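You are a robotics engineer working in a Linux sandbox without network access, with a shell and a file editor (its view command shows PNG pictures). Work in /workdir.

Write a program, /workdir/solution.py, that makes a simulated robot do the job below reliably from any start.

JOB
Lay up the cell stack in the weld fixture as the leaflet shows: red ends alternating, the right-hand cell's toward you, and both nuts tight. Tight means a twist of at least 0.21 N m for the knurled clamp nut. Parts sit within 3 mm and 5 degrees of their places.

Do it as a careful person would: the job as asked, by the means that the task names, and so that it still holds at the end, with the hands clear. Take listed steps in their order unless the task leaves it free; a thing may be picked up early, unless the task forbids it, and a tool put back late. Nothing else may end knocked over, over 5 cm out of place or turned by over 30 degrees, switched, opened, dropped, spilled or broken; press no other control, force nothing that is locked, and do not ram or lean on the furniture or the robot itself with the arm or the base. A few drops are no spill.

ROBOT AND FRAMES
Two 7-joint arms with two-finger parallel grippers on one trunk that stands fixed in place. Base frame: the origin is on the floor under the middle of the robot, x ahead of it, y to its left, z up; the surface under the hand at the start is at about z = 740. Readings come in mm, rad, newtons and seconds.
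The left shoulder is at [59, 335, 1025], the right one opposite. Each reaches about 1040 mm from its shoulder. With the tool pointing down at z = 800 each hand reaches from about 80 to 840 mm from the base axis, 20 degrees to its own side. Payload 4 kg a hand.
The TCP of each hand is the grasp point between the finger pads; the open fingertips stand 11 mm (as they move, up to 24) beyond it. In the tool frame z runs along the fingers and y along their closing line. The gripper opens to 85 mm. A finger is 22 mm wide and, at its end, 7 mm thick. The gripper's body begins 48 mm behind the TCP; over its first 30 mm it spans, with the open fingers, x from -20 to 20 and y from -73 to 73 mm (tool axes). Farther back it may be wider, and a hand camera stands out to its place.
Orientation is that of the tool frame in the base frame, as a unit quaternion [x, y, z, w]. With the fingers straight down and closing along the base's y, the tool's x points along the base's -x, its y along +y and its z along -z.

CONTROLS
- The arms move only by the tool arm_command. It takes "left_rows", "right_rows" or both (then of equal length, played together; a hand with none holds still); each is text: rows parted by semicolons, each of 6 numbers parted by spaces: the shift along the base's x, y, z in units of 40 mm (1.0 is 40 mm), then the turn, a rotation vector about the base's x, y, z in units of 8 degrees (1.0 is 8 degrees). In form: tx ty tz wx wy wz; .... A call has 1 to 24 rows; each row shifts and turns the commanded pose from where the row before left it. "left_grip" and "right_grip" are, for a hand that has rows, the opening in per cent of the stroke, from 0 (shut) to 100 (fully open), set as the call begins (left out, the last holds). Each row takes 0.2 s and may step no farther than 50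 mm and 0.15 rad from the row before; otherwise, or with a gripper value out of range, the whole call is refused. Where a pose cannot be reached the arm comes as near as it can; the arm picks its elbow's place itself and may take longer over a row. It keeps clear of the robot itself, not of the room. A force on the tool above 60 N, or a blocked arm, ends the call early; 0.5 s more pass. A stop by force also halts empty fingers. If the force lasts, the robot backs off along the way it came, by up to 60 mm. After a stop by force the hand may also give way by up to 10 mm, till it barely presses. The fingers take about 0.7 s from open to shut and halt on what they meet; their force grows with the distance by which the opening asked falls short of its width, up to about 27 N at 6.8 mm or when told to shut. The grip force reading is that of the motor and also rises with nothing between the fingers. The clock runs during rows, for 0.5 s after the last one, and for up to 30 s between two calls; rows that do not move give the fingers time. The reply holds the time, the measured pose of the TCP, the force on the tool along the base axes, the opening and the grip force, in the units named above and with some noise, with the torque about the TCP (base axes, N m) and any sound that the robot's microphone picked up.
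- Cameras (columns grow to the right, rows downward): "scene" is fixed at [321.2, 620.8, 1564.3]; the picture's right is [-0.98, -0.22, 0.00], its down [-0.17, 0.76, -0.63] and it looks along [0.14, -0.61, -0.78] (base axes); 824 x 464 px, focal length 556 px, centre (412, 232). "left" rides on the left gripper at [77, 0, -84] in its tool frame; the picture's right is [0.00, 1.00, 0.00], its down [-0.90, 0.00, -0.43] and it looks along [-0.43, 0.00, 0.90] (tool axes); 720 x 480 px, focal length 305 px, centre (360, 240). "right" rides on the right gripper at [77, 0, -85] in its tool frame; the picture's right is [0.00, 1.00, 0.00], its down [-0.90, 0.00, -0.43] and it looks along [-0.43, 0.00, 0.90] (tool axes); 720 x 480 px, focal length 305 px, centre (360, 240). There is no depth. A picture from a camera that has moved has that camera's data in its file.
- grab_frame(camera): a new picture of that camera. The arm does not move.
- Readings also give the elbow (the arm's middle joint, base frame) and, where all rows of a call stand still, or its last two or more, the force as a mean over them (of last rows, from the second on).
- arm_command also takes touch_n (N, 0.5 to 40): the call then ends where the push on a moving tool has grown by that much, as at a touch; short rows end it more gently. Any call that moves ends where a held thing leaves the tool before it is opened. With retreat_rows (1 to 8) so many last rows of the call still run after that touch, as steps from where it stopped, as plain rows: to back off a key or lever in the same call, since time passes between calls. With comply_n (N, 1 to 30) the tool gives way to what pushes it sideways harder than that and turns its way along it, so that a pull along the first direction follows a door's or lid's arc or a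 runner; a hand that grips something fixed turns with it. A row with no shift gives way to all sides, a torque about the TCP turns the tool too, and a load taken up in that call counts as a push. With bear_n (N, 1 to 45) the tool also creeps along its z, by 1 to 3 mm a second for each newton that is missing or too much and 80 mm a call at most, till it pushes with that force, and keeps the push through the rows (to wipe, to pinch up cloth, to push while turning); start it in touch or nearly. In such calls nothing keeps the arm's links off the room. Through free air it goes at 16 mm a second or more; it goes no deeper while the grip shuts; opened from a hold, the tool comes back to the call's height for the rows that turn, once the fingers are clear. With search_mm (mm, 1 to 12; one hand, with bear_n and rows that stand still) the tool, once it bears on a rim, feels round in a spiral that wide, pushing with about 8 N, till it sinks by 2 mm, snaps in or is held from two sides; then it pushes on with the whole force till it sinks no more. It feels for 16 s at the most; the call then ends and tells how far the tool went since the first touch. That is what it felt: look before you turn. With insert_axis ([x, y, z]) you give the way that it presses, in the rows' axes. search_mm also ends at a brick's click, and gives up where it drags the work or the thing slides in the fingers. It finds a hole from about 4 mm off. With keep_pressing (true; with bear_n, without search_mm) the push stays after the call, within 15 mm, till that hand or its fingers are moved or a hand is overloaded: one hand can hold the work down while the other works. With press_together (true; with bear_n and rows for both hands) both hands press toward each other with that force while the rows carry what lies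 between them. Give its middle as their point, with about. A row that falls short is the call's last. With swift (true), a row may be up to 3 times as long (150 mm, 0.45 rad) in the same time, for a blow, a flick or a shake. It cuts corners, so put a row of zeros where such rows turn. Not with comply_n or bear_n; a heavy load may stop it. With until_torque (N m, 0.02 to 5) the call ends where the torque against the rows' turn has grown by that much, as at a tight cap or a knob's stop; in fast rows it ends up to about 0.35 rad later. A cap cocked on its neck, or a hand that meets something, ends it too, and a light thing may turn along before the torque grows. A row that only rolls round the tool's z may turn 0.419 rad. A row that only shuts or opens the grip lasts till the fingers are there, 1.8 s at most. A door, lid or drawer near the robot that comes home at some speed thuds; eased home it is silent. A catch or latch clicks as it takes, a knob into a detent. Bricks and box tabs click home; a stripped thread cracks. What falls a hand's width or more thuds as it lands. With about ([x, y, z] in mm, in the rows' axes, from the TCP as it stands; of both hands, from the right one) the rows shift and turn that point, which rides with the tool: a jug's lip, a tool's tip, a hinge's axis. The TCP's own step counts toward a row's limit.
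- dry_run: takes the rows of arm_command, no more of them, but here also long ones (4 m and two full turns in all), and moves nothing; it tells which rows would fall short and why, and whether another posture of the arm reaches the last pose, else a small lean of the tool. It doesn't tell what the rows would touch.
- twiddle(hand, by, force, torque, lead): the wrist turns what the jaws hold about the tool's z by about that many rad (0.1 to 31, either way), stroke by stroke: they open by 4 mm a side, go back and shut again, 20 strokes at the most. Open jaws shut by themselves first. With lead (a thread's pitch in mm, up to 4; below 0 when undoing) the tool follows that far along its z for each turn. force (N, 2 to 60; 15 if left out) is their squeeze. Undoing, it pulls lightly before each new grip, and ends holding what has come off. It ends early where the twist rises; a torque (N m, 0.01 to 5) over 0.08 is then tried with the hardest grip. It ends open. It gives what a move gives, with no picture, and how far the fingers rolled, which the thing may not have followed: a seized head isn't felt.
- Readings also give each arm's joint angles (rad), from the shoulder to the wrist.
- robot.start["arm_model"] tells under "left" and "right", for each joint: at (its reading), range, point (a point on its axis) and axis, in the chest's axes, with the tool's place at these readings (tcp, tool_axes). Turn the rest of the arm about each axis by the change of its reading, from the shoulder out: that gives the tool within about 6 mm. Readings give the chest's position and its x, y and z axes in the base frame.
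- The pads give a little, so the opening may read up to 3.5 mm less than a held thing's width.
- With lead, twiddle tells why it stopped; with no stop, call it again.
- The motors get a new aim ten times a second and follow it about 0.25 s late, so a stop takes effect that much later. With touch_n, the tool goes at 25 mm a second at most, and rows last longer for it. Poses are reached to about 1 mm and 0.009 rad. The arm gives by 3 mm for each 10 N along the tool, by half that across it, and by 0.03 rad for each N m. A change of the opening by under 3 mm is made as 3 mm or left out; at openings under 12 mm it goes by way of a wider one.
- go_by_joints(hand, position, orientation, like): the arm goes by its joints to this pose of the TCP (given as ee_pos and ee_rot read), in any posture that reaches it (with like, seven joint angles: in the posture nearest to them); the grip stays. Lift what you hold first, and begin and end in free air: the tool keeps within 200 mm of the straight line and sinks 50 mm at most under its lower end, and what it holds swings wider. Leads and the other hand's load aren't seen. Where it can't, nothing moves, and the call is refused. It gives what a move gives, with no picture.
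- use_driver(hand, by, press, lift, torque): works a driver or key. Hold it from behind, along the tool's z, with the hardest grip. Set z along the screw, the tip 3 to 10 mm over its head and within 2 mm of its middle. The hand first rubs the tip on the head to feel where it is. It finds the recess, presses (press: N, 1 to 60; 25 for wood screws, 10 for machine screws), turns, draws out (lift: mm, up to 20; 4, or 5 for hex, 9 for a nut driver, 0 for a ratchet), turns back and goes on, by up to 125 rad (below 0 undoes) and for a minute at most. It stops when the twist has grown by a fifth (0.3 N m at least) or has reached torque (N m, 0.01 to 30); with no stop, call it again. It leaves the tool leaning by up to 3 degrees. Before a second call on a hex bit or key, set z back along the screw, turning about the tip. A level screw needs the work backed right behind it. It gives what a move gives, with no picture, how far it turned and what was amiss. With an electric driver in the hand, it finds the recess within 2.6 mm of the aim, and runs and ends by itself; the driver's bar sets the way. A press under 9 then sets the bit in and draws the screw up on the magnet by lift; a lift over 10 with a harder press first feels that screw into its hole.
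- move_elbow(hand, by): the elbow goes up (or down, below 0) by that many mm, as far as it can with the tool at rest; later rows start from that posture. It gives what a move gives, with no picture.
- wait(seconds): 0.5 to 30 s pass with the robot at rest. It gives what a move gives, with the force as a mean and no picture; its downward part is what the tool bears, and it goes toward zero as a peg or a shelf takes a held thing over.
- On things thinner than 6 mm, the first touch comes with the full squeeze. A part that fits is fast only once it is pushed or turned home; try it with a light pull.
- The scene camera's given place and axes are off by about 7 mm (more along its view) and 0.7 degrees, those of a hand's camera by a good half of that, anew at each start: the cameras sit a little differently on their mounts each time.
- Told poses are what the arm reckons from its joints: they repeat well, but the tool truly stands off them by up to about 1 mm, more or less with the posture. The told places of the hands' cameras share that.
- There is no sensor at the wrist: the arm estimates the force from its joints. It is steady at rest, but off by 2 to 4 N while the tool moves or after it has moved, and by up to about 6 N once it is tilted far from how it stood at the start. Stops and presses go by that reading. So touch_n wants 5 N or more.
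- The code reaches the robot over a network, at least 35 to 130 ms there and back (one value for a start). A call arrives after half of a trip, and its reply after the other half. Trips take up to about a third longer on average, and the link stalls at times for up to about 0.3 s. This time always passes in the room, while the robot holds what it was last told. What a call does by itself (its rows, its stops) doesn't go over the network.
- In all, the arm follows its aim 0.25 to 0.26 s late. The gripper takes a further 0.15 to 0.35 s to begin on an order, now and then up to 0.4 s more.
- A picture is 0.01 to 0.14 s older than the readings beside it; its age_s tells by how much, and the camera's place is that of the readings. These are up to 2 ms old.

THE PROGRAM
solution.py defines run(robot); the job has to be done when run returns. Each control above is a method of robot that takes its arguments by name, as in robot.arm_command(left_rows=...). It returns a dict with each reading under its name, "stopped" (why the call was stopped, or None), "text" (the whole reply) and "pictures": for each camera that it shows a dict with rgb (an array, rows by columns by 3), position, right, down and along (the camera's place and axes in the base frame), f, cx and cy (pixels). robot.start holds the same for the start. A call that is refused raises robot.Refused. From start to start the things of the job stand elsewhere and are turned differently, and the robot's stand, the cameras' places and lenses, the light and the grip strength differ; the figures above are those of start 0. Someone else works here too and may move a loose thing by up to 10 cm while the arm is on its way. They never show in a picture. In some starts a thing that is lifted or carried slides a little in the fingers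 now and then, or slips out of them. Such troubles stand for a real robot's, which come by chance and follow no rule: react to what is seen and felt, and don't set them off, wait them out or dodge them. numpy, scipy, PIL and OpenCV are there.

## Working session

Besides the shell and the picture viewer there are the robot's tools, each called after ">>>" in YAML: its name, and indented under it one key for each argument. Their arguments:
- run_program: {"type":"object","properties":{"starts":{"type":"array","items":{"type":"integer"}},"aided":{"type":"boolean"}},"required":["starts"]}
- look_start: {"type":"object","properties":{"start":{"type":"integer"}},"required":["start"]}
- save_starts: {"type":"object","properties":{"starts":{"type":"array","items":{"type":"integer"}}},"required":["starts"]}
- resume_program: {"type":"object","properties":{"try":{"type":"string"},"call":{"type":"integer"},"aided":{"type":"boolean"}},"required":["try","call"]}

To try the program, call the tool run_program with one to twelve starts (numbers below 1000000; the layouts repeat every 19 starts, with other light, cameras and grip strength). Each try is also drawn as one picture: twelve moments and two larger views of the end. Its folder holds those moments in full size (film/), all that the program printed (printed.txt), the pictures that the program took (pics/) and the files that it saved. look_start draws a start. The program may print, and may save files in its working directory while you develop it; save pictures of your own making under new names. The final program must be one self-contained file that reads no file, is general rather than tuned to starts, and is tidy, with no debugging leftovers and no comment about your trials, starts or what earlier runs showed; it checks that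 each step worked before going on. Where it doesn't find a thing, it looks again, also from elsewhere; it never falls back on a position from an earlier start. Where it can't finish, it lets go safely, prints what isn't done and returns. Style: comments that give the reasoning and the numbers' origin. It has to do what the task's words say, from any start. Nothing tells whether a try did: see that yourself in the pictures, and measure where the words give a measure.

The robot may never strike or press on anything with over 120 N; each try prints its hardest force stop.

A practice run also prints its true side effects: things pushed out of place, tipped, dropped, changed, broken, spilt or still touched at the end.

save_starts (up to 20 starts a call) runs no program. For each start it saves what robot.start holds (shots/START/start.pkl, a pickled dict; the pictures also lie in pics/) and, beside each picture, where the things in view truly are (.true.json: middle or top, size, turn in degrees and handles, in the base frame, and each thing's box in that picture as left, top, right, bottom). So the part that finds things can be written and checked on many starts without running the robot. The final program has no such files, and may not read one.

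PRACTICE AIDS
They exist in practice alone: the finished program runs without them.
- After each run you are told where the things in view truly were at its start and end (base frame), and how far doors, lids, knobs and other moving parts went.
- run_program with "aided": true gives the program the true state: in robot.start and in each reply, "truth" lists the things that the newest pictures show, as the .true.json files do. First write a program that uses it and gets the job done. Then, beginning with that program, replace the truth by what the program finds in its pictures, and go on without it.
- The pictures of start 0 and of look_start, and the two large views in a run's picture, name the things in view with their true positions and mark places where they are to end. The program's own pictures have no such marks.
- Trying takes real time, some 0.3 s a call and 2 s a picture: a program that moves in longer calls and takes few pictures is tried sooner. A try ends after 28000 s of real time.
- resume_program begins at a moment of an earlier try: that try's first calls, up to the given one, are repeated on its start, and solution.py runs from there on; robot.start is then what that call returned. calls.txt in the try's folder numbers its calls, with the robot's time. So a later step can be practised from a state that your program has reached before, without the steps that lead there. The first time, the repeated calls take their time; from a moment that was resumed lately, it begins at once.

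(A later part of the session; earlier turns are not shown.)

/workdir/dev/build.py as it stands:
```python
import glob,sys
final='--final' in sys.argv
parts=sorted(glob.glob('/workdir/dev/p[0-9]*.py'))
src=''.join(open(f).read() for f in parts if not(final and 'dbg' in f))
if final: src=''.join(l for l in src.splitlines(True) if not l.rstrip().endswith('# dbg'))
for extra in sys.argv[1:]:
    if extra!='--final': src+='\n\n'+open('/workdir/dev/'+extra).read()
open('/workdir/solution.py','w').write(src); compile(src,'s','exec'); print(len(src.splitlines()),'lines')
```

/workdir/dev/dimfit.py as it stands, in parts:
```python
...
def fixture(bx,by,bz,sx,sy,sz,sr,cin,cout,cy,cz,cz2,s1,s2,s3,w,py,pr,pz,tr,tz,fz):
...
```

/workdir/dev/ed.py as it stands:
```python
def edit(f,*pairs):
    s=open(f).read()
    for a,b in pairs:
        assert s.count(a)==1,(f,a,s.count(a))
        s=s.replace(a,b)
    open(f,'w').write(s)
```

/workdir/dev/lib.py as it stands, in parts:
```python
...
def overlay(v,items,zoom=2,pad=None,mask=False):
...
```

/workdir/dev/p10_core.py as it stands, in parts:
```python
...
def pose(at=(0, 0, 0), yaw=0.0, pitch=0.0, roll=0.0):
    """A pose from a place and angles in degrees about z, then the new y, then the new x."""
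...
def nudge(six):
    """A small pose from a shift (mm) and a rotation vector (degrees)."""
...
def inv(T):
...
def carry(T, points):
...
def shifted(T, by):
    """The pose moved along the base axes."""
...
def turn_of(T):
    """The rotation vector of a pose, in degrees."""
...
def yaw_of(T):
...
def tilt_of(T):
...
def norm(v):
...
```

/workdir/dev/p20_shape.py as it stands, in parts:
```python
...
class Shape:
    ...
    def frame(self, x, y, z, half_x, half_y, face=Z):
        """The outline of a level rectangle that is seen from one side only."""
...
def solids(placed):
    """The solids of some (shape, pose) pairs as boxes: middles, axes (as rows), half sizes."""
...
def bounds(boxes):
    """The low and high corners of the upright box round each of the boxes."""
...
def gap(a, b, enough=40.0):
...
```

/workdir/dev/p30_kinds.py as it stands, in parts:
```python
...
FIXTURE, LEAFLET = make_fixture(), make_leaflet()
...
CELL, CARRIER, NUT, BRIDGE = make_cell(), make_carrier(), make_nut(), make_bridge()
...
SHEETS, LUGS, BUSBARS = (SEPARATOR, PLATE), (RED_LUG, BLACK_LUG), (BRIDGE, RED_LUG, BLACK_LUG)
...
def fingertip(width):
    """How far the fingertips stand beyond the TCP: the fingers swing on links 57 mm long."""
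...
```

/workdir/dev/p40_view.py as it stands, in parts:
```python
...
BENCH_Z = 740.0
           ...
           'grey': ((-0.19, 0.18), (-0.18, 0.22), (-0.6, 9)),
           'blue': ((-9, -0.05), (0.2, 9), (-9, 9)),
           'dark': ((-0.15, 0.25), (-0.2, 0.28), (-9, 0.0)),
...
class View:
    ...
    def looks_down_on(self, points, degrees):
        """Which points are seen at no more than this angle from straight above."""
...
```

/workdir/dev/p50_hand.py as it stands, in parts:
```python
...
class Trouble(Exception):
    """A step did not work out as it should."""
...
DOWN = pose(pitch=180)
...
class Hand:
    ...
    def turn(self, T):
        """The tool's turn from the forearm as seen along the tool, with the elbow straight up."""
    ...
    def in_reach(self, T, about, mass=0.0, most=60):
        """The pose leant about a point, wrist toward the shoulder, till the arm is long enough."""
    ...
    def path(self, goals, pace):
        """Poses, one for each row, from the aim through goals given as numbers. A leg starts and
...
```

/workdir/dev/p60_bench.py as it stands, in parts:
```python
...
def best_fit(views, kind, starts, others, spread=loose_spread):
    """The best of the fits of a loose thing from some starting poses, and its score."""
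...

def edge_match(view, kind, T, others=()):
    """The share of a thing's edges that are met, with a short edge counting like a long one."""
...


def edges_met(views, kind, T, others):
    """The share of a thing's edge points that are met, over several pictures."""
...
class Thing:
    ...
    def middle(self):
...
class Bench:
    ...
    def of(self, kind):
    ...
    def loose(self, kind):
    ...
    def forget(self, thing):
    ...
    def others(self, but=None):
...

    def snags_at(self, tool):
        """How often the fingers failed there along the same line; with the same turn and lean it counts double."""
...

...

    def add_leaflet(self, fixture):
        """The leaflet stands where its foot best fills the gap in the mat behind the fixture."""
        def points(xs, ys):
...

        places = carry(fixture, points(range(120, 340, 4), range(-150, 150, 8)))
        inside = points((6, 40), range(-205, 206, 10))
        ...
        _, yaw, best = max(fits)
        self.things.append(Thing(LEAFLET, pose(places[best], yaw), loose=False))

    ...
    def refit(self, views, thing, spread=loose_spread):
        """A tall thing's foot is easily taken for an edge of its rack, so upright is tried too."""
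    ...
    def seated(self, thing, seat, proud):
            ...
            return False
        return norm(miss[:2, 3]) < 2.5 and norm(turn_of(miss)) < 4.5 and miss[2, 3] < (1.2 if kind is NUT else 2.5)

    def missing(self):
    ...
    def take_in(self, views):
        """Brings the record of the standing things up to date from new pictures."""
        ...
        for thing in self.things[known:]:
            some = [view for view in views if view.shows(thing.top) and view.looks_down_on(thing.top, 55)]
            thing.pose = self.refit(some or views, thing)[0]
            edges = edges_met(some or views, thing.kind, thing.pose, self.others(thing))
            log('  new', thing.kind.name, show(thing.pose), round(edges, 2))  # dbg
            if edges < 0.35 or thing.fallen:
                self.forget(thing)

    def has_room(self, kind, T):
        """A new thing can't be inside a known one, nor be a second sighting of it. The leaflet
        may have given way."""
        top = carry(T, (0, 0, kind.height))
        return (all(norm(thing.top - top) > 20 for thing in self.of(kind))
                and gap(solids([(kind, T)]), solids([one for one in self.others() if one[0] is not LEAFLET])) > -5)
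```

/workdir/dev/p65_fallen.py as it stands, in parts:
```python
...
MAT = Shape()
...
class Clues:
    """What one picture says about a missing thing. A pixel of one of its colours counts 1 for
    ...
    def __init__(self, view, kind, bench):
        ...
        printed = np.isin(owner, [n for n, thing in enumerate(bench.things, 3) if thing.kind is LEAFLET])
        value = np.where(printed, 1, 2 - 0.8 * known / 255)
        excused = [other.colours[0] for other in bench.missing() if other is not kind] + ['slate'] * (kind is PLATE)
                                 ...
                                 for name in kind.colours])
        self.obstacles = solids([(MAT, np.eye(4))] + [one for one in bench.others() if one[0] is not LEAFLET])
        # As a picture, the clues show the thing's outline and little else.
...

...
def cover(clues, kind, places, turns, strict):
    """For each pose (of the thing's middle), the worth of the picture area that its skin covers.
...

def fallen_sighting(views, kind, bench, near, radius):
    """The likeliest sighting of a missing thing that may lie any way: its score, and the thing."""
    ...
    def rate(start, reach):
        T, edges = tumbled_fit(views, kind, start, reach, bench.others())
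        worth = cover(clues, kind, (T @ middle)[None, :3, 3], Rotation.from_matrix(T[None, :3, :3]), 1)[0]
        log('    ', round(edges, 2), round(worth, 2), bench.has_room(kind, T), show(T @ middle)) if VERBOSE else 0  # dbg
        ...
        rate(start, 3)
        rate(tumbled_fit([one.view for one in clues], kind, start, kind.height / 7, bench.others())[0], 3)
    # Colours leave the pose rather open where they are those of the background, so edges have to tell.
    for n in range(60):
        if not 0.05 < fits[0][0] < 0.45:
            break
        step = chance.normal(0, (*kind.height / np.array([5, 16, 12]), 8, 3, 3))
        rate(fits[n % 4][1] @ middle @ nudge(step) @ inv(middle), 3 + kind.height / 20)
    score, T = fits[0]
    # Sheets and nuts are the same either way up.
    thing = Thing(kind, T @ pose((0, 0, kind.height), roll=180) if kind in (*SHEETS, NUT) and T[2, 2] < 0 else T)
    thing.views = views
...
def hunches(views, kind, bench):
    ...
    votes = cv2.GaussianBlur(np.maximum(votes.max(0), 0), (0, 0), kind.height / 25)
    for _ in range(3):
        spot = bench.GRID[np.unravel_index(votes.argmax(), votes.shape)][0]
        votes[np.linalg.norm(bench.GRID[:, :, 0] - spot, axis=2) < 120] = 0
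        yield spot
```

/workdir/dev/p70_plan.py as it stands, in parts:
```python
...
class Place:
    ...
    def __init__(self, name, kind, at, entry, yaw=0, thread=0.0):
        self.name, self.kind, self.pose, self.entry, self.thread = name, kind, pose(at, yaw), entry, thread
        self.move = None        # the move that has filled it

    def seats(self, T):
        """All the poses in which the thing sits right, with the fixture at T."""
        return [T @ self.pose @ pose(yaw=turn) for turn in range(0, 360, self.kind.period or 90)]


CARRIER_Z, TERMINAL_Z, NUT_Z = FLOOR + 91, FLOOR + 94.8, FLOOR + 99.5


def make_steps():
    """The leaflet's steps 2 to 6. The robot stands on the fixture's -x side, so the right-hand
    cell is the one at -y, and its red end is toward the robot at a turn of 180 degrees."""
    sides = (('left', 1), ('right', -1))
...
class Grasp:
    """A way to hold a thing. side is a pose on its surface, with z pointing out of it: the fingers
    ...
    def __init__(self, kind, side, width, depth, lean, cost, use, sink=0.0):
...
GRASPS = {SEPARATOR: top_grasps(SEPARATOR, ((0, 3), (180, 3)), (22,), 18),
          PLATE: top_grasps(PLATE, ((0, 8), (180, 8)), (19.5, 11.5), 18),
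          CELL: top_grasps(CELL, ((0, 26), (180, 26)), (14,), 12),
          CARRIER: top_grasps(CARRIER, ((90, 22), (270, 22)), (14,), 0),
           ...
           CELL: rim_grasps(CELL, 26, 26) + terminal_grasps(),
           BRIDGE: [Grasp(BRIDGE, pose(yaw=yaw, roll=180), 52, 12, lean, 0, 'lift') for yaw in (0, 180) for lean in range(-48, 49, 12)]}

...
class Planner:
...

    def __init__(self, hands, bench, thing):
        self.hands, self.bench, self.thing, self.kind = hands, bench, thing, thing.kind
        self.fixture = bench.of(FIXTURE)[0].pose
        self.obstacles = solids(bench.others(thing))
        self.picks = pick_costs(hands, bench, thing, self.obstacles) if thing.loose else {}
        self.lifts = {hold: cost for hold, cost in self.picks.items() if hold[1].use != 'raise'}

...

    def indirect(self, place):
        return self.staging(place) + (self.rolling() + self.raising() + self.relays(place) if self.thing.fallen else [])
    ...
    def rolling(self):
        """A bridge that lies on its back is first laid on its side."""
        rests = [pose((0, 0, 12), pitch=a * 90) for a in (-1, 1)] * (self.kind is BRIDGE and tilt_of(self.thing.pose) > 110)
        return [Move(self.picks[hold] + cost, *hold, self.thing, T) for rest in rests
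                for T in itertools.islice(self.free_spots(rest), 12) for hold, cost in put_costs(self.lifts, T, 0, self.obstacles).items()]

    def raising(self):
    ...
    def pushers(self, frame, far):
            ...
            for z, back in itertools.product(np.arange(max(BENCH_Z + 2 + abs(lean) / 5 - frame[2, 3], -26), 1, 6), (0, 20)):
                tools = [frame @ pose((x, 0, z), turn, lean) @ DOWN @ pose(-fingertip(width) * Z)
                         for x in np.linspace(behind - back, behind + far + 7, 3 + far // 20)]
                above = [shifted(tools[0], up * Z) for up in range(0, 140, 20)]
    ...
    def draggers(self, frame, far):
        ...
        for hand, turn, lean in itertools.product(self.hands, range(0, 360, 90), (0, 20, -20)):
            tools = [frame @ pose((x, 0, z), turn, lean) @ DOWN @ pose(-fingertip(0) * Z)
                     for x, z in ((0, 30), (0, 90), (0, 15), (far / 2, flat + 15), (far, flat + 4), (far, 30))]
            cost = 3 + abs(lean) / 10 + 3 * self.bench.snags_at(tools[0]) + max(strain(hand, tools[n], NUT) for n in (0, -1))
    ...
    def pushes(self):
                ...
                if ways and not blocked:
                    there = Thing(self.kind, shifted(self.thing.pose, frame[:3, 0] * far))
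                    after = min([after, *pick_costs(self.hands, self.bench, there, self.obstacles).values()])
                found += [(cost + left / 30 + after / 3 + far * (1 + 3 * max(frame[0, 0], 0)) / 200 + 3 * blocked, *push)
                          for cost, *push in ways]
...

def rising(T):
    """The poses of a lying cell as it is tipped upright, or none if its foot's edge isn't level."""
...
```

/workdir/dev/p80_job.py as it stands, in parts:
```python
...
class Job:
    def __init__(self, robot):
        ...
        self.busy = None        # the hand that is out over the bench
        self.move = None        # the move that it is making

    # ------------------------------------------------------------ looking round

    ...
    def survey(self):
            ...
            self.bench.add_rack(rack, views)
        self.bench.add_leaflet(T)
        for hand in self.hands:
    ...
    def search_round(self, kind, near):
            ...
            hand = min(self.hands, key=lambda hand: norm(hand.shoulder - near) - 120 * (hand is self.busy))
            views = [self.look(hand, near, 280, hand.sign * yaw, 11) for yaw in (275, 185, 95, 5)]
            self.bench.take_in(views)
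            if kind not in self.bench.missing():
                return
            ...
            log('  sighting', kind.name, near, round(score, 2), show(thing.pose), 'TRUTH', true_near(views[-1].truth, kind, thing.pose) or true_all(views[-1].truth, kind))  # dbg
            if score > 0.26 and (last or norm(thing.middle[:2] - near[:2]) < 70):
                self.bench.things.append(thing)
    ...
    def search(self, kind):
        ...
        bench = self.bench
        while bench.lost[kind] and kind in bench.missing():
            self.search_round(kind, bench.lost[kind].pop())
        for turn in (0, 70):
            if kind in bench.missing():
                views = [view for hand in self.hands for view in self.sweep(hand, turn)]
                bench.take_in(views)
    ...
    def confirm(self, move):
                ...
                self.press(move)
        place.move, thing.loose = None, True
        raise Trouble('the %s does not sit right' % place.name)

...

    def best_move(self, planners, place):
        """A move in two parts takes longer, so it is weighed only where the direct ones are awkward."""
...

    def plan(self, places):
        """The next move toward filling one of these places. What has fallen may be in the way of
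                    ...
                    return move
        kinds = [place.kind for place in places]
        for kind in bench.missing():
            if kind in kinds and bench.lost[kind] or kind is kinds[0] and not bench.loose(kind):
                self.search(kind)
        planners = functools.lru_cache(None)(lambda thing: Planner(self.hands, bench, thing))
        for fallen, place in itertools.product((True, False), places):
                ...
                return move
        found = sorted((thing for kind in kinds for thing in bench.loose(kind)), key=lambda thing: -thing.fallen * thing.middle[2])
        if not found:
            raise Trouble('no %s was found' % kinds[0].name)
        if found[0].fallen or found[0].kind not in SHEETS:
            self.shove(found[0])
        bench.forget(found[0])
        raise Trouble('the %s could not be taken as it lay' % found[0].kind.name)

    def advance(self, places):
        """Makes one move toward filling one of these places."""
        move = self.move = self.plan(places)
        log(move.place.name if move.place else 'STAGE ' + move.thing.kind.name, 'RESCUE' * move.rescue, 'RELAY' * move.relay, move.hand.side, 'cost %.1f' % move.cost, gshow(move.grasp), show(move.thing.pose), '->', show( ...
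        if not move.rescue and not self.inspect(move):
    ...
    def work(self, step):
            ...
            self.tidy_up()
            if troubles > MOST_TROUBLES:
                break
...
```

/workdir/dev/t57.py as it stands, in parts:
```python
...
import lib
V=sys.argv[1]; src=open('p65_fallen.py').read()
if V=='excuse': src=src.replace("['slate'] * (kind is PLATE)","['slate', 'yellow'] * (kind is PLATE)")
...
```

View /workdir/v/m.png

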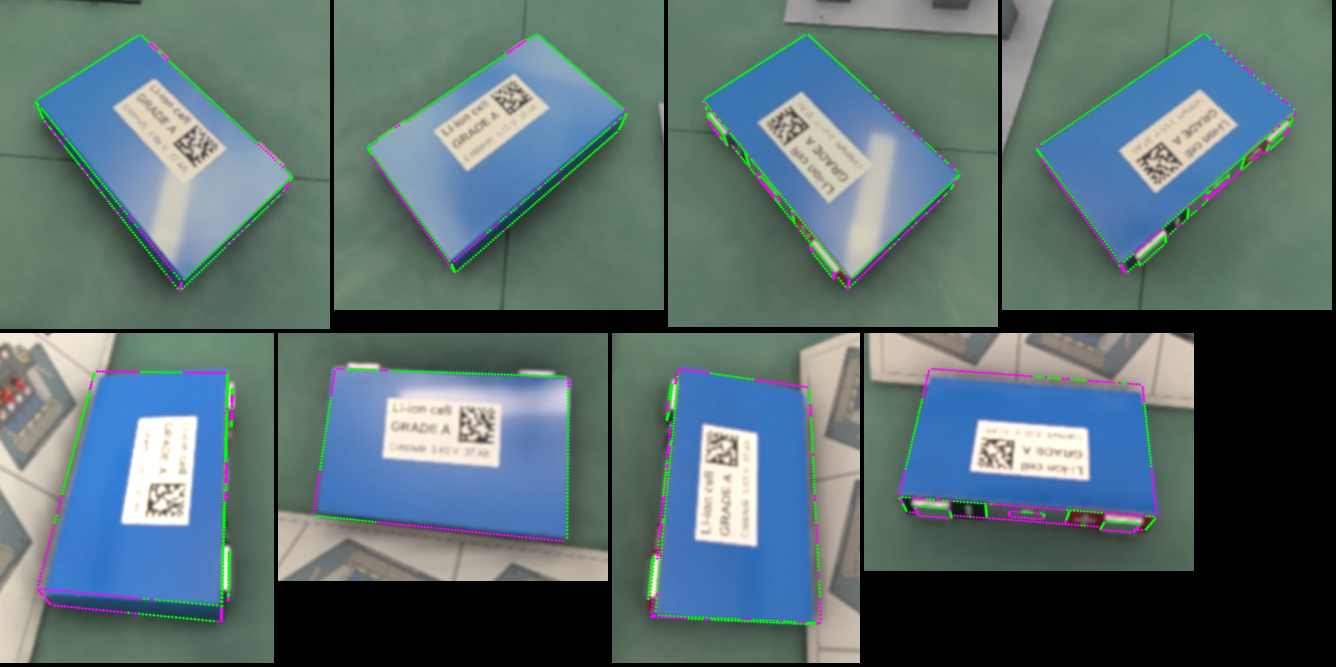

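```bash
cd /workdir/dev; cat t34.py | head -20; sed -n 70,147p p40*.py; for r in $(ls ../runs | grep -E "^0(2[3-9]|3)"); do echo -n "$r:$(grep -c ' sighting ' ../runs/$r/log.txt 2>/dev/null) "; done
```

```text
from replay import *
import lib
def bench_of(s,drop=None):
    b=Bench()
    for n,T,loose,*_ in s['things']: b.things.append(Thing(KINDS[n],T,loose))
    b.bare=np.unpackbits(s['bare'])[:b.bare.size].reshape(b.bare.shape).astype(bool)
    return b
if __name__=='__main__':
  ims=[]; lib.VERBOSE=True
  for run,snap,ns,kind in (('020_start2',184,(160,162,164),SEPARATOR),('019_start10',229,(214,216,218),PLATE)):
    A,S=all_views(run); s=S[min(k for k in S if k>=snap)]; b=bench_of(s); b0=bench_of(S[min(S)])
    sv=[get_view(A,n) for n in sorted(A)[:16]]; t=time.time()
    for r in RACKS: b0.add_rack(r,sv); b.things.append(b0.things[-1])
    vs_=[get_view(A,n) for n in ns]; t1=time.time()
    sc,T=fallen_sighting(vs_,kind,b,b.things[0].pose[:3,3]+(45,-220,0),180); print(t1-t,time.time()-t1,sc)
    ims+=[overlay(v,[(kind,T,b.others())],2,30) for v in vs_]
  save('../v/m.png',grid(ims,3,.8))
        """An image's values at these pixels, 0 outside of it."""
        inside = ((pixels >= margin) & (pixels <= self.size - 1 - margin)).all(-1)
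        index = (np.where(inside[..., None], pixels, 0) + 0.5).astype(np.int32)
        return image[index[..., 1], index[..., 0]] * inside

    def shows(self, points, margin=0):
        """Which points are in the picture and not behind the fingers."""
        return self.read(self.open, self.project(points), margin) > 0

    def looks_down_on(self, points, degrees):
        """Which points are seen at no more than this angle from straight above."""
        ray = self.camera[:3, 3] - points
        return ray[..., 2] > np.linalg.norm(ray, axis=-1) * math.cos(math.radians(degrees))

    def sample(self, pixels):
        pixels = pixels.astype(np.float32)
        return cv2.remap(self.image, pixels[..., 0], pixels[..., 1], cv2.INTER_CUBIC,
                         borderMode=cv2.BORDER_REPLICATE)

    def colour(self, name):
        """How well each pixel beside the fingers fits a colour, from 0 to 255; 'no red' is the
        opposite of 'red'."""
        if not self.maps:
            red, green, blue = cv2.split(np.log(self.image + 4))
            tones = (red - green, blue - green, np.maximum(np.maximum(red, green), blue) - math.log(132))
            for key, ranges in COLOURS.items():
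                inside = [np.minimum(tone - low, high - tone) for tone, (low, high) in zip(tones, ranges)]
                self.maps[key] = np.uint8(255 * np.clip(0.5 + np.minimum.reduce(inside) / 0.08, 0, 1)) * self.open
        if name not in self.maps:
            self.maps[name] = (255 - self.maps[name[3:]]) * self.open
        return self.maps[name]


def colour_match(view, patches, places, turn):
    """How well the picture's colours fit a thing, turned by the pose `turn`, at each of these
    places: a product over its patches, in which one wrong patch leaves a quarter."""
    score = np.ones(len(places))
    for colour, points in patches:
        left = np.flatnonzero(score > 0.4)
        pixels = view.project(places[left, None] + points @ turn[:3, :3].T)
        shown = view.read(view.open, pixels)
        fitting = view.read(view.colour(colour), pixels).sum(1) / 255
        # A patch that is out of sight counts as doubtful, not as wrong.
        score[left] *= (0.004 + (fitting + 0.003) / (shown.sum(1) + 0.01)) ** 0.25
    return score


def colour_at(view, kind, T, alone=False):
    """The same at one pose; alone: whatever lies round the thing."""
    patches = [patch for patch in kind.patches if not (alone and patch[0].startswith(('no ', 'bench')))]
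    return colour_match(view, patches, T[None, :3, 3], T)[0]


def guesses(view, kind, z, yaws, most):
    """The likeliest upright poses of a thing with its foot at height z, by colour alone: each
    pixel of its first colour is taken for its first point, at each of the turns."""
    colour, anchor = kind.patches[0][0], kind.patches[0][1][0]
    radius = max(np.abs(points[:, :2]).max() for _, points in kind.patches)
    grain = 4.0 if kind.count == 1 and radius > 115 else 2.0
    rows, columns = np.nonzero(view.colour(colour) > 100)
    spots = view.on_plane(np.c_[columns, rows], z + anchor[2])
    spots = spots[view.looks_down_on(spots, 65 if grain > 2 else 52)]
    spots = spots[np.unique(np.round(spots[:, :2] / grain) @ (1, 1e4), return_index=True)[1]]
    places, scores = [], []
    for yaw in yaws:
        places.append(spots - carry(pose(yaw=yaw), anchor))
        scores.append(colour_match(view, kind.patches, places[-1], pose(yaw=yaw)))
    places, scores, turns = np.concatenate(places), np.concatenate(scores), np.repeat(yaws, len(spots))
    found = []
    while len(found) < most and scores.max(initial=0) > 0.45:
        best = scores.argmax()
        off, turn = np.linalg.norm(places - places[best], axis=1), wrap(turns - turns[best], kind.period or 360)
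        # Colours fit over a range of poses; its middle is the best guess.
        weight = np.exp((scores - scores[best]) / 0.02) * (off < 6 * grain) * (np.abs(turn) < 40)
        weight /= weight.sum()
        found.append((scores[best], pose(weight @ places, turns[best] + weight @ turn)))
        scores[off < 8 * grain] = 0
    return found
023_start0:13 023_start14:3 023_start15:12 023_start16:66 023_start17:16 023_start9:12 024_start18:1 024_start21:10 024_start28:5 024_start29:1 024_start30:5 024_start32:1 026_start29:0 026_start30:0 026_start5:0 027_start21:7 028_start100:2 028_start112:3 028_start116:5 028_start33:14 028_start34:2 028_start35:1 029_start36:0 029_start37:2 029_start38:0 029_start39:0 029_start40:0 029_start41:0 030_start42:61 030_start43:0 030_start44:13 030_start45:98 030_start46:2 030_start47:103 031_start42:1 
```

```bash
cd /workdir/dev; cat > t64.py <<'E'
# finder bench: python3 t64.py make | python3 t64.py part nparts [kind]
from t45 import *
if sys.argv[1]=='make':
    C=[]
    for run in sorted(os.listdir('../runs')):
        if not re.match('0(2[3-9]|3)',run) or not os.path.exists(f'../runs/{run}/snaps.pkl'): continue
        seen=collections.Counter()
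        try: cs=list(cases(run))
        except Exception as e: print(run,e); continue
        for A,S,c,kind,near,old in cs:
            if not any(k<=c for k in S): continue
            ns=[n for n in sorted(A) if A[n][4]<=c][-4:]; tr=A[ns[-1]][5]
            if not tr or len(ns)<4: continue
            tr={(t['name'],tuple(t['centre'])):t for n in ns for t in (A[n][5]['things'] if isinstance(A[n][5],dict) else A[n][5]) if kind.name in t['name']}.values()
            s=dict(S[max(k for k in S if k<=c)]); b=bench_of(s)
            keep=[o for o,t in zip(s['things'],b.things) if not(t.kind is kind and (not true_near(list(tr),kind,t.pose) or t.fallen and norm(t.middle[:2]-near[:2])<150))]
            s=dict(things=keep,bare=s['bare']); b=bench_of(s)
            un=[t for t in tr if all(norm(o.middle-t['centre'])>12 for o in b.of(kind)) and norm(np.array(t['centre'][:2])-near[:2])<120 and t['centre'][2]>700]
            key=(kind.name,tuple(np.round(np.array(un[0]['centre'])/15)) if un else None); seen[key]+=1
            if seen[key]<=(2 if un else 1): C.append(dict(run=run,c=c,kind=kind.name,near=near,old=old,A={n:A[n] for n in ns},s=s,un=un))
    pickle.dump(C,open('cases.pkl','wb')); print(len(C),collections.Counter((c['kind'],bool(c['un'])) for c in C))
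else:
    C=[c for c in pickle.load(open('cases.pkl','rb')) if len(sys.argv)<4 or any(k in c['kind'] for k in sys.argv[3:])]
    for c in C[int(sys.argv[1])::int(sys.argv[2])]:
        kind=KINDS[c['kind']]; vs_=[get_view(c['A'],n) for n in c['A']]; b=bench_of(c['s']); t0=time.time()
        sc,th=fallen_sighting(vs_,kind,b,c['near'],180); t=true_near(c['un'],kind,th.pose); tl=tilt_of(th.pose)
        ok=t and norm(t[0])<(5.5 if kind is not CARRIER else 12) and min(abs(t[1]-tl),abs(180-t[1]-tl))<6
        print('%-9s %-3s %s:%d old %s new %.2f %s %.0fs'%(kind.name[:9],'OK' if ok else 'BAD' if c['un'] else 'neg',c['run'],c['c'],c['old'],sc,'' if ok or not c['un'] else (np.round(th.middle),round(tl),c['un'][0]['centre'],c['un'][0]['tilt']),time.time()-t0),flush=True)
E
python3 t64.py make; export OMP_NUM_THREADS=1 OPENBLAS_NUM_THREADS=1; (python3 t64.py 0 2 > /tmp/f0.txt & python3 t64.py 1 2 > /tmp/f1.txt; wait); sort /tmp/f0.txt /tmp/f1.txt > /tmp/base.txt; cut -c1-150 /tmp/base.txt
```

```text
102 Counter({('cell', True): 43, ('separator', True): 30, ('pressure plate', True): 20, ('cell', False): 4, ('pressure plate', False): 2, ('busbar carrier', True): 1, ('bridge busbar', True): 1, ('red pole lug', False): 1})
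Still running in the background as job /tmp/bash_jobs.1000/e9ef86448485 (pid 3708).
```

```bash
cd /workdir/dev; cat > /tmp/e.py <<'E'
from ed import edit
edit('p60_bench.py',
("""def edge_match(view""", '''def turned_over(kind, T, axis):
    """The pose after half a turn about one of the thing's axes, through the middle of its bulk."""
    middle = pose(solids([(kind, np.eye(4))])[0][0])
    return T @ middle @ nudge([0, 0, 0, *180 * axis]) @ inv(middle)


def edge_match(view'''),
("""    def snags_at(self, tool):""", '''    def firm(self):
        """The same without the leaflet, which may have given way to a falling thing."""
        return [one for one in self.others() if one[0] is not LEAFLET]

    def snags_at(self, tool):'''),
("""    def add_leaflet(self, fixture):""", """    def find_leaflet(self):"""),
("""        places = carry(fixture, points(range(120, 340, 4), range(-150, 150, 8)))""",
 """        places = carry(self.of(FIXTURE)[0].pose, points(range(120, 340, 4), range(-150, 150, 8)))"""),
("""        self.things.append(Thing(LEAFLET, pose(places[best], yaw), loose=False))""",
 """        self.things = [thing for thing in self.things if thing.kind is not LEAFLET]
        self.things.append(Thing(LEAFLET, pose(places[best], yaw), loose=False))"""),
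("""        The job allows 3 mm and 5 degrees; a nut has to be down to within its last turn.\"\"\"""",
 """        The job allows 3 mm and 5 degrees; a nut has to be down to within its last turn. Only the
        top is in sight, so that is what counts.\"\"\""""),
("""        return norm(miss[:2, 3]) < 2.5 and norm""", """        return norm(carry(miss, kind.height * Z)[:2]) < 2.5 and norm"""),
("""            if edges < 0.35 or thing.fallen:
""", """            # A nut on its head passes for an upright one, but one that is upright fits a quarter worse turned over.
            over = best_fit(some, NUT, [turned_over(NUT, thing.pose, X)], self.others(thing))[0] if thing.kind is NUT else None
            if edges < 0.35 or thing.fallen or over is not None and edges_met(some, NUT, over, self.others(thing)) > 0.92 * edges:
"""),
("""and view.looks_down_on(thing.top, 55)]
            thing.pose = self.refit(some or views, thing)[0]
            edges = edges_met(some or views, thing""", """and view.looks_down_on(thing.top, 55)] or views
            thing.pose = self.refit(some, thing)[0]
            edges = edges_met(some, thing"""),
("""nor be a second sighting of it. The leaflet
        may have given way.\"\"\"""", """nor be a second sighting of it.\"\"\""""),
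("""        return (all(norm(thing.top - top) > 20 for thing in self.of(kind))
                and gap(solids([(kind, T)]), solids([one for one in self.others() if one[0] is not LEAFLET])) > -5)""",
 """        return all(norm(thing.top - top) > 20 for thing in self.of(kind)) and gap(solids([(kind, T)]), solids(self.firm())) > -5"""))
edit('p65_fallen.py',
("""        value = np.where(printed, 1,""", """        self.depth[printed] = np.inf
        value = np.where(printed, 1,"""),
("""solids([(MAT, np.eye(4))] + [one for one in bench.others() if one[0] is not LEAFLET])""", """solids([(MAT, np.eye(4))] + bench.firm())"""),
("""def fallen_sighting(""", '''def laid_flat(kind, T):
    """The nearest pose in which a thing lies square on the mat."""
    middle, up = carry(T, kind.height / 2 * Z), max([*T[:3, :3].T, *-T[:3, :3].T], key=lambda axis: axis[2])
    T = pose(middle) @ nudge([0, 0, 0, *Rotation.align_vectors([Z], [up])[0].as_rotvec(degrees=True)]) @ shifted(T, -middle)
    return shifted(T, (BENCH_Z - bounds(solids([(kind, T)]))[0][:, 2].min()) * Z)


def fallen_sighting('''),
("""start, reach, bench.others())
        worth""", """start, reach, bench.firm())
        worth"""),
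("""kind.height / 7, bench.others())""", """kind.height / 7, bench.firm())"""),
("""    for n in range(60):
        if not 0.05 < fits[0][0] < 0.45:
            break
        step = chance.normal(0, (*kind.height / np.array([5, 16, 12]), 8, 3, 3))
        rate(fits[n % 4][1] @ middle @ nudge(step) @ inv(middle), 3 + kind.height / 20)
""", """    for _ in range(3):
        best = fits[0][1]
        for start in [best] + [turned_over(kind, best, axis) for axis in (X, Y, Z) if kind not in SHEETS]:
            rate(start, 3)
            rate(laid_flat(kind, start), 3 + kind.height / 20)
        if not 0.05 < fits[0][0] < 0.45:
            break
        for n in range(20):
            step = chance.normal(0, (*kind.height / np.array([5, 16, 12]), 8, 3, 3))
            rate(fits[n % 4][1] @ middle @ nudge(step) @ inv(middle), 3 + kind.height / 20)
"""),
("""    # Sheets and nuts are the same either way up.
    thing = Thing(kind, T @ pose((0, 0, kind.height), roll=180) if kind in (*SHEETS, NUT) and T[2, 2] < 0 else T)""",
 """    # Sheets are the same either way up.
    thing = Thing(kind, turned_over(kind, T, X) if kind in SHEETS and T[2, 2] < 0 else T)"""))
edit('p40_view.py', ("""'blue': ((-9, -0.05), (0.2, 9), (-9, 9)),""", """'blue': ((-9, -0.08), (0.1, 9), (-9, 9)),"""))
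edit('p70_plan.py',
("""        self.move = None        # the move that has filled it
""", """        self.move = None        # the move that has filled it
        self.doubts = 0         # how often a thing was found not to sit right in it
"""),
("""for turn in range(0, 360, self.kind.period or 90)]

""", '''for turn in range(0, 360, self.kind.period or 90)]

    def guides(self, thing, fixture):
        """Whether a thing is in this place's guides, however far down."""
        miss = min((inv(T) @ thing.pose for T in self.seats(fixture)), key=lambda miss: norm(turn_of(miss)))
        return (norm(carry(miss, self.kind.height * Z)[:2]) < 4 and -3 < miss[2, 3] < self.entry + self.thread
                and (norm(turn_of(miss)) if self.kind.period else tilt_of(miss)) < 6)

'''),
("""for lean in range(-48, 49, 12)]}""", """for lean in range(-48, 49, 12)],
           # The pads touch a nut's rim only along one line, so it is their corners that are set on that.
           NUT: [Grasp(NUT, pose(6 * Z, yaw, roll=180) @ pose(NUTSHIFT * np.sign(lean) * X), 30, 7.5, lean, 0, 'lift')
                 for yaw in ROUND for lean in range(-54, 55, 12)]}""".replace('NUTSHIFT','3')),
("""        \"\"\"A bridge that lies on its back is first laid on its side.\"\"\"
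        rests = [pose((0, 0, 12), pitch=a * 90) for a in (-1, 1)] * (self.kind is BRIDGE and tilt_of(self.thing.pose) > 110)
        return [Move(self.picks[hold] + cost, *hold, self.thing, T) for rest in rests
                for T in itertools.islice(self.free_spots(rest), 12) for hold, cost in put_costs(self.lifts, T, 0, self.obstacles).items()]
""", """        \"\"\"A bridge or a nut that lies on its back is first set on its side.\"\"\"
        moves, half = [], {BRIDGE: 12, NUT: 14.65}.get(self.kind)
        for hand, grasp in self.lifts if half and tilt_of(self.thing.pose) > 110 else ():
            rest = pose(half * Z, pitch=math.copysign(90, grasp.lean)) @ pose(yaw=-yaw_of(grasp.side))
            moves += [Move(self.picks[hand, grasp] + cost, hand, grasp, self.thing, T) for T in itertools.islice(self.free_spots(rest), 8)
                      for cost in put_costs([(hand, grasp)], T, 0, self.obstacles).values()]
        return moves
"""),
("""    def indirect(self, place):""", '''    def arrivals(self, place):
        """The moves that would have brought it to a place in whose guides it is already."""
        holds = list(itertools.product(self.hands, GRASPS[self.kind]))
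        return [Move(grasp.cost + cost, hand, grasp, self.thing, T, place)
                for (hand, grasp), ways in place_costs(holds, place, self.fixture, self.obstacles).items() for cost, T in ways]

    def indirect(self, place):'''))
edit('p80_job.py',
("""        self.bench.add_leaflet(T)""", """        self.bench.find_leaflet()"""),
("""        self.move = None        # the move that it is making
""", """        self.move = None        # the move that it is making
        self.in_vain = 0        # searches in a row that found nothing
"""),
("""one far off the spot is looked at again.\"\"\"""", """one far off the spot is looked at again.
        After searches in vain, it looks from other sides and tries for weaker sightings too.\"\"\""""),
("""hand.sign * yaw, 11) for yaw in (275, 185, 95, 5)]
            self.bench.take_in(views)
""", """hand.sign * (yaw + 20 * self.in_vain), 11) for yaw in (250, 170, 90, 5)]
            self.bench.take_in(views)
            self.bench.find_leaflet()
"""),
("""            if score > 0.26 and""", """            if score > 0.26 - 0.04 * self.in_vain and"""),
("""        while bench.lost[kind] and kind in bench.missing():
            self.search_round(kind, bench.lost[kind].pop())
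""", """        for _ in range(3):
            if bench.lost[kind] and kind in bench.missing():
                self.search_round(kind, bench.lost[kind].pop())
"""),
("""self.sweep(hand, turn)]""", """self.sweep(hand, turn + 20 * self.in_vain)]"""),
("""        place.move, thing.loose = None, True
""", """        place.move, place.doubts, thing.loose = None, place.doubts + 1, True
"""),
("""    def plan(self, places):""", '''    def find(self, places):
        """Searches for what has been lost, and for what is needed next if there is none."""
        bench, kinds = self.bench, [place.kind for place in places]
        for kind in bench.missing():
            if kind in kinds and bench.lost[kind] or kind is kinds[0] and not bench.loose(kind):
                self.search(kind)
        self.in_vain = 0 if any(map(bench.loose, kinds)) else self.in_vain + 1
        if self.in_vain:
            raise Trouble('no %s was found' % kinds[0].name)

    def adopt(self, places):
        """A thing may have dropped right into its place; then it only has to be checked there."""
        for place in places:
            for thing in self.bench.loose(place.kind):
                if place.doubts < 2 and place.guides(thing, self.fixture.pose):
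                    for move in sorted(Planner(self.hands, self.bench, thing).arrivals(place), key=lambda move: move.cost):
                        log('ADOPT', place.name, show(thing.pose))  # dbg
                        place.move, thing.pose, thing.loose = move, move.goal, False
                        self.confirm(move)
                        return True
        return False

    def plan(self, places):'''),
("""        kinds = [place.kind for place in places]
        for kind in bench.missing():
            if kind in kinds and bench.lost[kind] or kind is kinds[0] and not bench.loose(kind):
                self.search(kind)
        planners""", """        planners"""),
("""        found = sorted((thing for kind in kinds for thing in bench.loose(kind)), key=lambda thing: -thing.fallen * thing.middle[2])
        if not found:
            raise Trouble('no %s was found' % kinds[0].name)
        if found[0].fallen or found[0].kind not in SHEETS:
            self.shove(found[0])
        bench.forget(found[0])
        raise Trouble('the %s could not be taken as it lay' % found[0].kind.name)""",
"""        thing = max((thing for place in places for thing in bench.loose(place.kind)), key=lambda thing: thing.fallen * thing.middle[2])
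        if thing.fallen or thing.kind not in SHEETS:
            self.shove(thing)
        bench.forget(thing)
        raise Trouble('the %s could not be taken as it lay' % thing.kind.name)"""),
("""        move = self.move = self.plan(places)
""", """        self.find(places)
        if self.adopt(places):
            return
        move = self.move = self.plan(places)
"""),
("""            if troubles > MOST_TROUBLES:""", """            if troubles > MOST_TROUBLES or self.in_vain > 2:"""))
E
PYTHONPATH=. python3 /tmp/e.py; cat /tmp/f0.txt /tmp/f1.txt | wc -l
```

```text
69
```

```bash
cd /workdir/dev; cat > /tmp/e.py <<'E'
from ed import edit
edit('p80_job.py', ("(yaw + 20 * self.in_vain), 11) for yaw in (250, 170, 90, 5)]","(yaw - 15 * self.in_vain), 11) for yaw in (275, 185, 95, 5)]"))
E
PYTHONPATH=. python3 /tmp/e.py; python3 build.py; python3 lint.py; awk '{k=$1; if($2=="OK"||$3=="OK")ok[k]++; n[k]++} END{for(k in n)print k,ok[k],n[k]}' /tmp/base.txt; grep -v " OK " /tmp/base.txt | cut -c1-150; grep " OK " /tmp/base.txt | awk '{for(i=1;i<=NF;i++) if($i=="new") s[$1]=s[$1]" "$(i+1)} END{for(k in s) print k,s[k]}'
export OMP_NUM_THREADS=1 OPENBLAS_NUM_THREADS=1; (python3 t64.py 0 2 cell > /tmp/f0.txt 2>&1 & python3 t64.py 1 2 cell > /tmp/f1.txt 2>&1 &) 
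```

```text
2548 lines
unused run
unused restore
unused __getattr__
busbar 1 1
separator 28 30
cell 38 47
red  1
pressure 19 22
bridge 1 1
cell      BAD 023_start0:463 old 0.13 new 0.05 (array([625.,  24., 810.]), 155, [604.0, 78.0, 853.0], 86) 14s
cell      BAD 023_start14:306 old 0.26 new 0.15 (array([426., 128., 770.]), 119, [421.0, 128.0, 766.0], 73) 32s
cell      BAD 030_start45:235 old 0.28 new 0.27 (array([859.,  83., 757.]), 83, [853.0, 82.0, 753.0], 90) 17s
cell      BAD 030_start45:382 old 0.14 new 0.12 (array([887., 100., 770.]), 94, [853.0, 82.0, 753.0], 90) 28s
cell      BAD 030_start47:196 old 0.39 new 0.39 (array([665., 454., 753.]), 92, [643.0, 284.0, 793.0], 0) 15s
cell      neg 023_start0:541 old 0.16 new 0.32  29s
cell      neg 023_start16:486 old 0.0 new 0.00  8s
cell      neg 030_start42:900 old 0.03 new 0.03  9s
cell      neg 030_start45:226 old 0.16 new 0.14  19s
pressure  BAD 028_start116:232 old 0.2 new 0.21 (array([650.,   9., 818.]), 25, [650.0, -2.0, 818.0], 18) 16s
pressure  neg 023_start17:250 old 0.11 new 0.06  19s
pressure  neg 028_start33:262 old 0.16 new 0.14  21s
red pole  neg 030_start47:710 old 0.04 new 0.04  6s
separator BAD 023_start0:59 old 0.31 new 0.29 (array([ 582., -354.,  803.]), 35, [566.0, -352.0, 797.0], 35) 20s
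separator BAD 028_start112:132 old 0.37 new 0.27 (array([ 514., -389.,  784.]), 3, [473.0, -361.0, 806.0], 34) 26s
busbar  0.50
separator  0.53 0.53 0.52 0.53 0.54 0.54 0.56 0.52 0.55 0.56 0.55 0.40 0.55 0.40 0.56 0.50 0.50 0.51 0.52 0.56 0.46 0.56 0.50 0.51 0.52 0.40 0.43 0.46
cell  0.31 0.13 0.41 0.37 0.35 0.17 0.14 0.32 0.31 0.35 0.38 0.24 0.23 0.25 0.22 0.23 0.22 0.35 0.26 0.24 0.29 0.25 0.25 0.25 0.22 0.24 0.24 0.24 0.22 0.23 0.24 0.44 0.43 0.34 0.31 0.37 0.38 0.31
pressure  0.42 0.42 0.34 0.32 0.39 0.35 0.37 0.40 0.37 0.34 0.34 0.33 0.34 0.38 0.37 0.29 0.34 0.33 0.33
bridge  0.51
```

```bash
cd /workdir/dev; cat > /tmp/e.py <<'E'
from ed import edit
edit('p70_plan.py',
("""    def __init__(self, hands, bench, thing):
        self.hands, self.bench, self.thing, self.kind = hands, bench, thing, thing.kind
        self.fixture = bench.of(FIXTURE)[0].pose
        self.obstacles = solids(bench.others(thing))
        self.picks = pick_costs(hands, bench, thing, self.obstacles) if thing.loose else {}
""", """    def __init__(self, hands, bench, thing, shift=None):
        self.hands, self.bench, self.kind = hands, bench, thing.kind
        self.thing = thing if shift is None else Thing(thing.kind, shifted(thing.pose, shift))      # as it would lie after a push
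        self.fixture = bench.of(FIXTURE)[0].pose
        self.obstacles = solids(bench.others(thing))
        self.picks = pick_costs(hands, bench, self.thing, self.obstacles) if thing.loose else {}
"""),
("""                tools = [frame @ pose((x, 0, z), turn, lean) @ DOWN @ pose(-fingertip(width) * Z)
""", """                tools = [poking(hand, frame @ pose((x, 0, z), turn, lean), width)
"""),
("""            tools = [frame @ pose((x, 0, z), turn, lean) @ DOWN @ pose(-fingertip(0) * Z)
""", """            tools = [poking(hand, frame @ pose((x, 0, z), turn, lean), 0)
"""),
("""                    there = Thing(self.kind, shifted(self.thing.pose, frame[:3, 0] * far))
                    after = min([after, *pick_costs(self.hands, self.bench, there, self.obstacles).values()])
""", """                    there = Planner(self.hands, self.bench, self.thing, frame[:3, 0] * far)
                    after = min([after, *there.lifts.values(), *(move.cost for move in there.raising())])
"""),
("""def rising(T):""", '''def poking(hand, T, width):
    """The tool's pose with its fingertips at T, leaning as far as the arm's length needs."""
    return hand.in_reach(T @ DOWN @ pose(-fingertip(width) * Z), T[:3, 3], most=40)


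def rising(T):'''))
E
PYTHONPATH=. python3 /tmp/e.py; grep -n "bridge" ../runs/030_start46/log.txt | cut -c1-220 | head; cat t56.py; cat /tmp/f0.txt /tmp/f1.txt | wc -l
```

```text
16:[36 68s]   new bridge busbar (490.82 -80.81 739.53 | 0.11 0.06 66.30) 0.72
17:[36 68s]   new bridge busbar (487.69 121.24 739.27 | -0.12 -0.03 128.83) 0.72
18:[36 68s]   new bridge busbar (768.99 57.82 739.72 | -0.15 0.19 159.72) 0.7
25:[36 68s]   hemmed? bridge busbar [np.float64(6.915983794505418), np.float64(10.32031678237923)]
26:[38 102s] STAGE bridge busbar   right cost 8.7 place side [  0   0  20   0   0 -90] w 24 depth 12.5 lean 24 (768.99 57.82 739.72 | -0.15 0.19 159.72) -> (428.15 -104.56 740.00 | 0.00 0.00 0.00)
30:[49 122s] INJECT drop bridge busbar 2 35
32:[52 126s] TROUBLE the bridge busbar slipped out of the fingers
from t43 import *
job=job_of('024_start21',110); th=Thing(SEPARATOR,pose((644.13,-41.56,753.66),-98.37,-0.04,-58.71)); 
job.bench.things=[t for t in job.bench.things if not t.fallen]+[th]
cases=[(job,th)]+[setup(*a) for a in ((1,32),(5,20),(5,29),(5,14),(5,21),(5,24))]
for job,th in cases:
    t=time.time(); P=Planner(job.hands,job.bench,th).pushes(); print(th.kind.name,len(P),round(time.time()-t,1))
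    for c,h,w,a,b,f in P[:3]: print('   ',round(c,1),h.side,w,f,h.numbers(a).round()-np.r_[th.middle.round(),0,0,0],(b-a)[:3,3].round())
3
```

```bash
sleep 420; cat /tmp/f0.txt /tmp/f1.txt | cut -c1-150
```

```text
cell      OK  023_start0:463 old 0.13 new 0.32  33s
cell      neg 023_start0:541 old 0.16 new 0.33  32s
cell      BAD 023_start14:306 old 0.26 new 0.17 (array([426., 130., 769.]), 79, [421.0, 128.0, 766.0], 73) 32s
cell      OK  023_start16:308 old 0.33 new 0.38  28s
cell      OK  023_start16:433 old 0.0 new 0.19  25s
cell      neg 023_start16:486 old 0.0 new 0.00  8s
cell      OK  024_start28:416 old 0.31 new 0.33  27s
cell      OK  029_start37:230 old 0.38 new 0.38  29s
cell      OK  030_start42:405 old 0.26 new 0.33  33s
cell      OK  030_start42:484 old 0.29 new 0.35  29s
cell      OK  030_start42:516 old 0.27 new 0.34  36s
cell      OK  030_start42:590 old 0.23 new 0.32  31s
cell      OK  030_start42:742 old 0.24 new 0.32  36s
cell      OK  030_start42:827 old 0.22 new 0.31  24s
cell      OK  030_start42:946 old 0.25 new 0.33  21s
cell      OK  030_start42:1022 old 0.24 new 0.31  19s
cell      OK  030_start42:1101 old 0.25 new 0.33  22s
cell      OK  023_start0:472 old 0.1 new 0.33  19s
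cell      BAD 023_start14:297 old 0.21 new 0.17 (array([425., 130., 771.]), 72, [421.0, 128.0, 766.0], 73) 24s
cell      OK  023_start16:299 old 0.34 new 0.41  21s
cell      OK  023_start16:416 old 0.3 new 0.37  23s
cell      OK  023_start16:466 old 0.0 new 0.14  28s
cell      OK  024_start28:398 old 0.33 new 0.34  29s
cell      OK  029_start37:221 old 0.35 new 0.36  27s
cell      OK  030_start42:218 old 0.3 new 0.38  21s
cell      OK  030_start42:414 old 0.24 new 0.32  20s
cell      OK  030_start42:500 old 0.27 new 0.35  24s
cell      OK  030_start42:532 old 0.26 new 0.33  25s
cell      OK  030_start42:599 old 0.24 new 0.33  36s
cell      OK  030_start42:818 old 0.24 new 0.30  36s
cell      neg 030_start42:900 old 0.03 new 0.03  12s
cell      OK  030_start42:955 old 0.24 new 0.32  37s
cell      OK  030_start42:1031 old 0.23 new 0.31  28s
cell      OK  030_start42:1110 old 0.24 new 0.32  30s
cell      OK  030_start42:1168 old 0.23 new 0.31  26s
```

```bash
cd /workdir/dev; sleep 100; tail -qn 6 /tmp/f0.txt /tmp/f1.txt | cut -c1-150; cat > t65.py <<'E'
from t45 import *
ims=[]
for c in pickle.load(open('cases.pkl','rb')):
    if '%s:%d'%(c['run'],c['c']) not in sys.argv[1:]: continue
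    kind=KINDS[c['kind']]; vs_=[get_view(c['A'],n) for n in c['A']]; b=bench_of(c['s'])
    sc,th=fallen_sighting(vs_,kind,b,c['near'],180); T=th.pose; cl=[Clues(v,kind,b) for v in vs_]
    print(c['run'],c['c'],sc,edges_met(vs_,kind,T,b.firm()),cover(cl,kind,th.middle[None],Rotation.from_matrix(T[None,:3,:3]),1)[0],b.has_room(kind,T),show(T),c['un'])
    for v in vs_:
        im=overlay(v,[(kind,T,b.firm())],2,30); ims.append(cv2.resize(im,None,fx=300/max(im.shape),fy=300/max(im.shape),interpolation=cv2.INTER_AREA))
save('../v/m.png',grid(ims,4))
E
python3 t65.py 023_start14:297 023_start16:466 | cut -c1-330
```

```text
cell      OK  030_start42:1159 old 0.23 new 0.31  20s
cell      OK  030_start44:416 old 0.44 new 0.44  25s
cell      neg 030_start45:226 old 0.16 new 0.00  7s
cell      BAD 030_start45:382 old 0.14 new 0.12 (array([858.,  83., 752.]), 90, [853.0, 82.0, 753.0], 90) 16s
cell      OK  030_start46:242 old 0.31 new 0.31  24s
cell      OK  030_start47:205 old 0.37 new 0.39  21s
cell      OK  030_start42:1168 old 0.23 new 0.31  26s
cell      OK  030_start44:425 old 0.43 new 0.43  17s
cell      BAD 030_start45:235 old 0.28 new 0.00 (array([665., -26., 910.]), 118, [853.0, 82.0, 753.0], 90) 8s
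cell      OK  030_start46:233 old 0.34 new 0.35  17s
cell      OK  030_start47:196 old 0.39 new 0.43  25s
cell      OK  030_start47:312 old 0.38 new 0.39  28s
023_start14 297 0.168994918863687 0.3395353740044609 0.061369767588190155 True (468.33 132.98 756.40 | 71.34 -7.96 -83.78) [{'name': 'prismatic cell', 'centre': [421.0, 128.0, 766.0], 'size': [26.0, 148.0, 95.0], 'yaw': -176.0, 'tilt': 73, 'foot_top_z': [739.0, 792.0]}]
023_start16 466 0.1422748642368089 0.5619027873912001 0.16055654285687654 False (700.88 355.34 753.04 | -87.91 0.12 -2.21) [{'name': 'prismatic cell', 'centre': [702.0, 403.0, 755.0], 'size': [26.0, 148.0, 95.0], 'yaw': -92.0, 'tilt': 88, 'foot_top_z': [740.0, 770.0]}]
```

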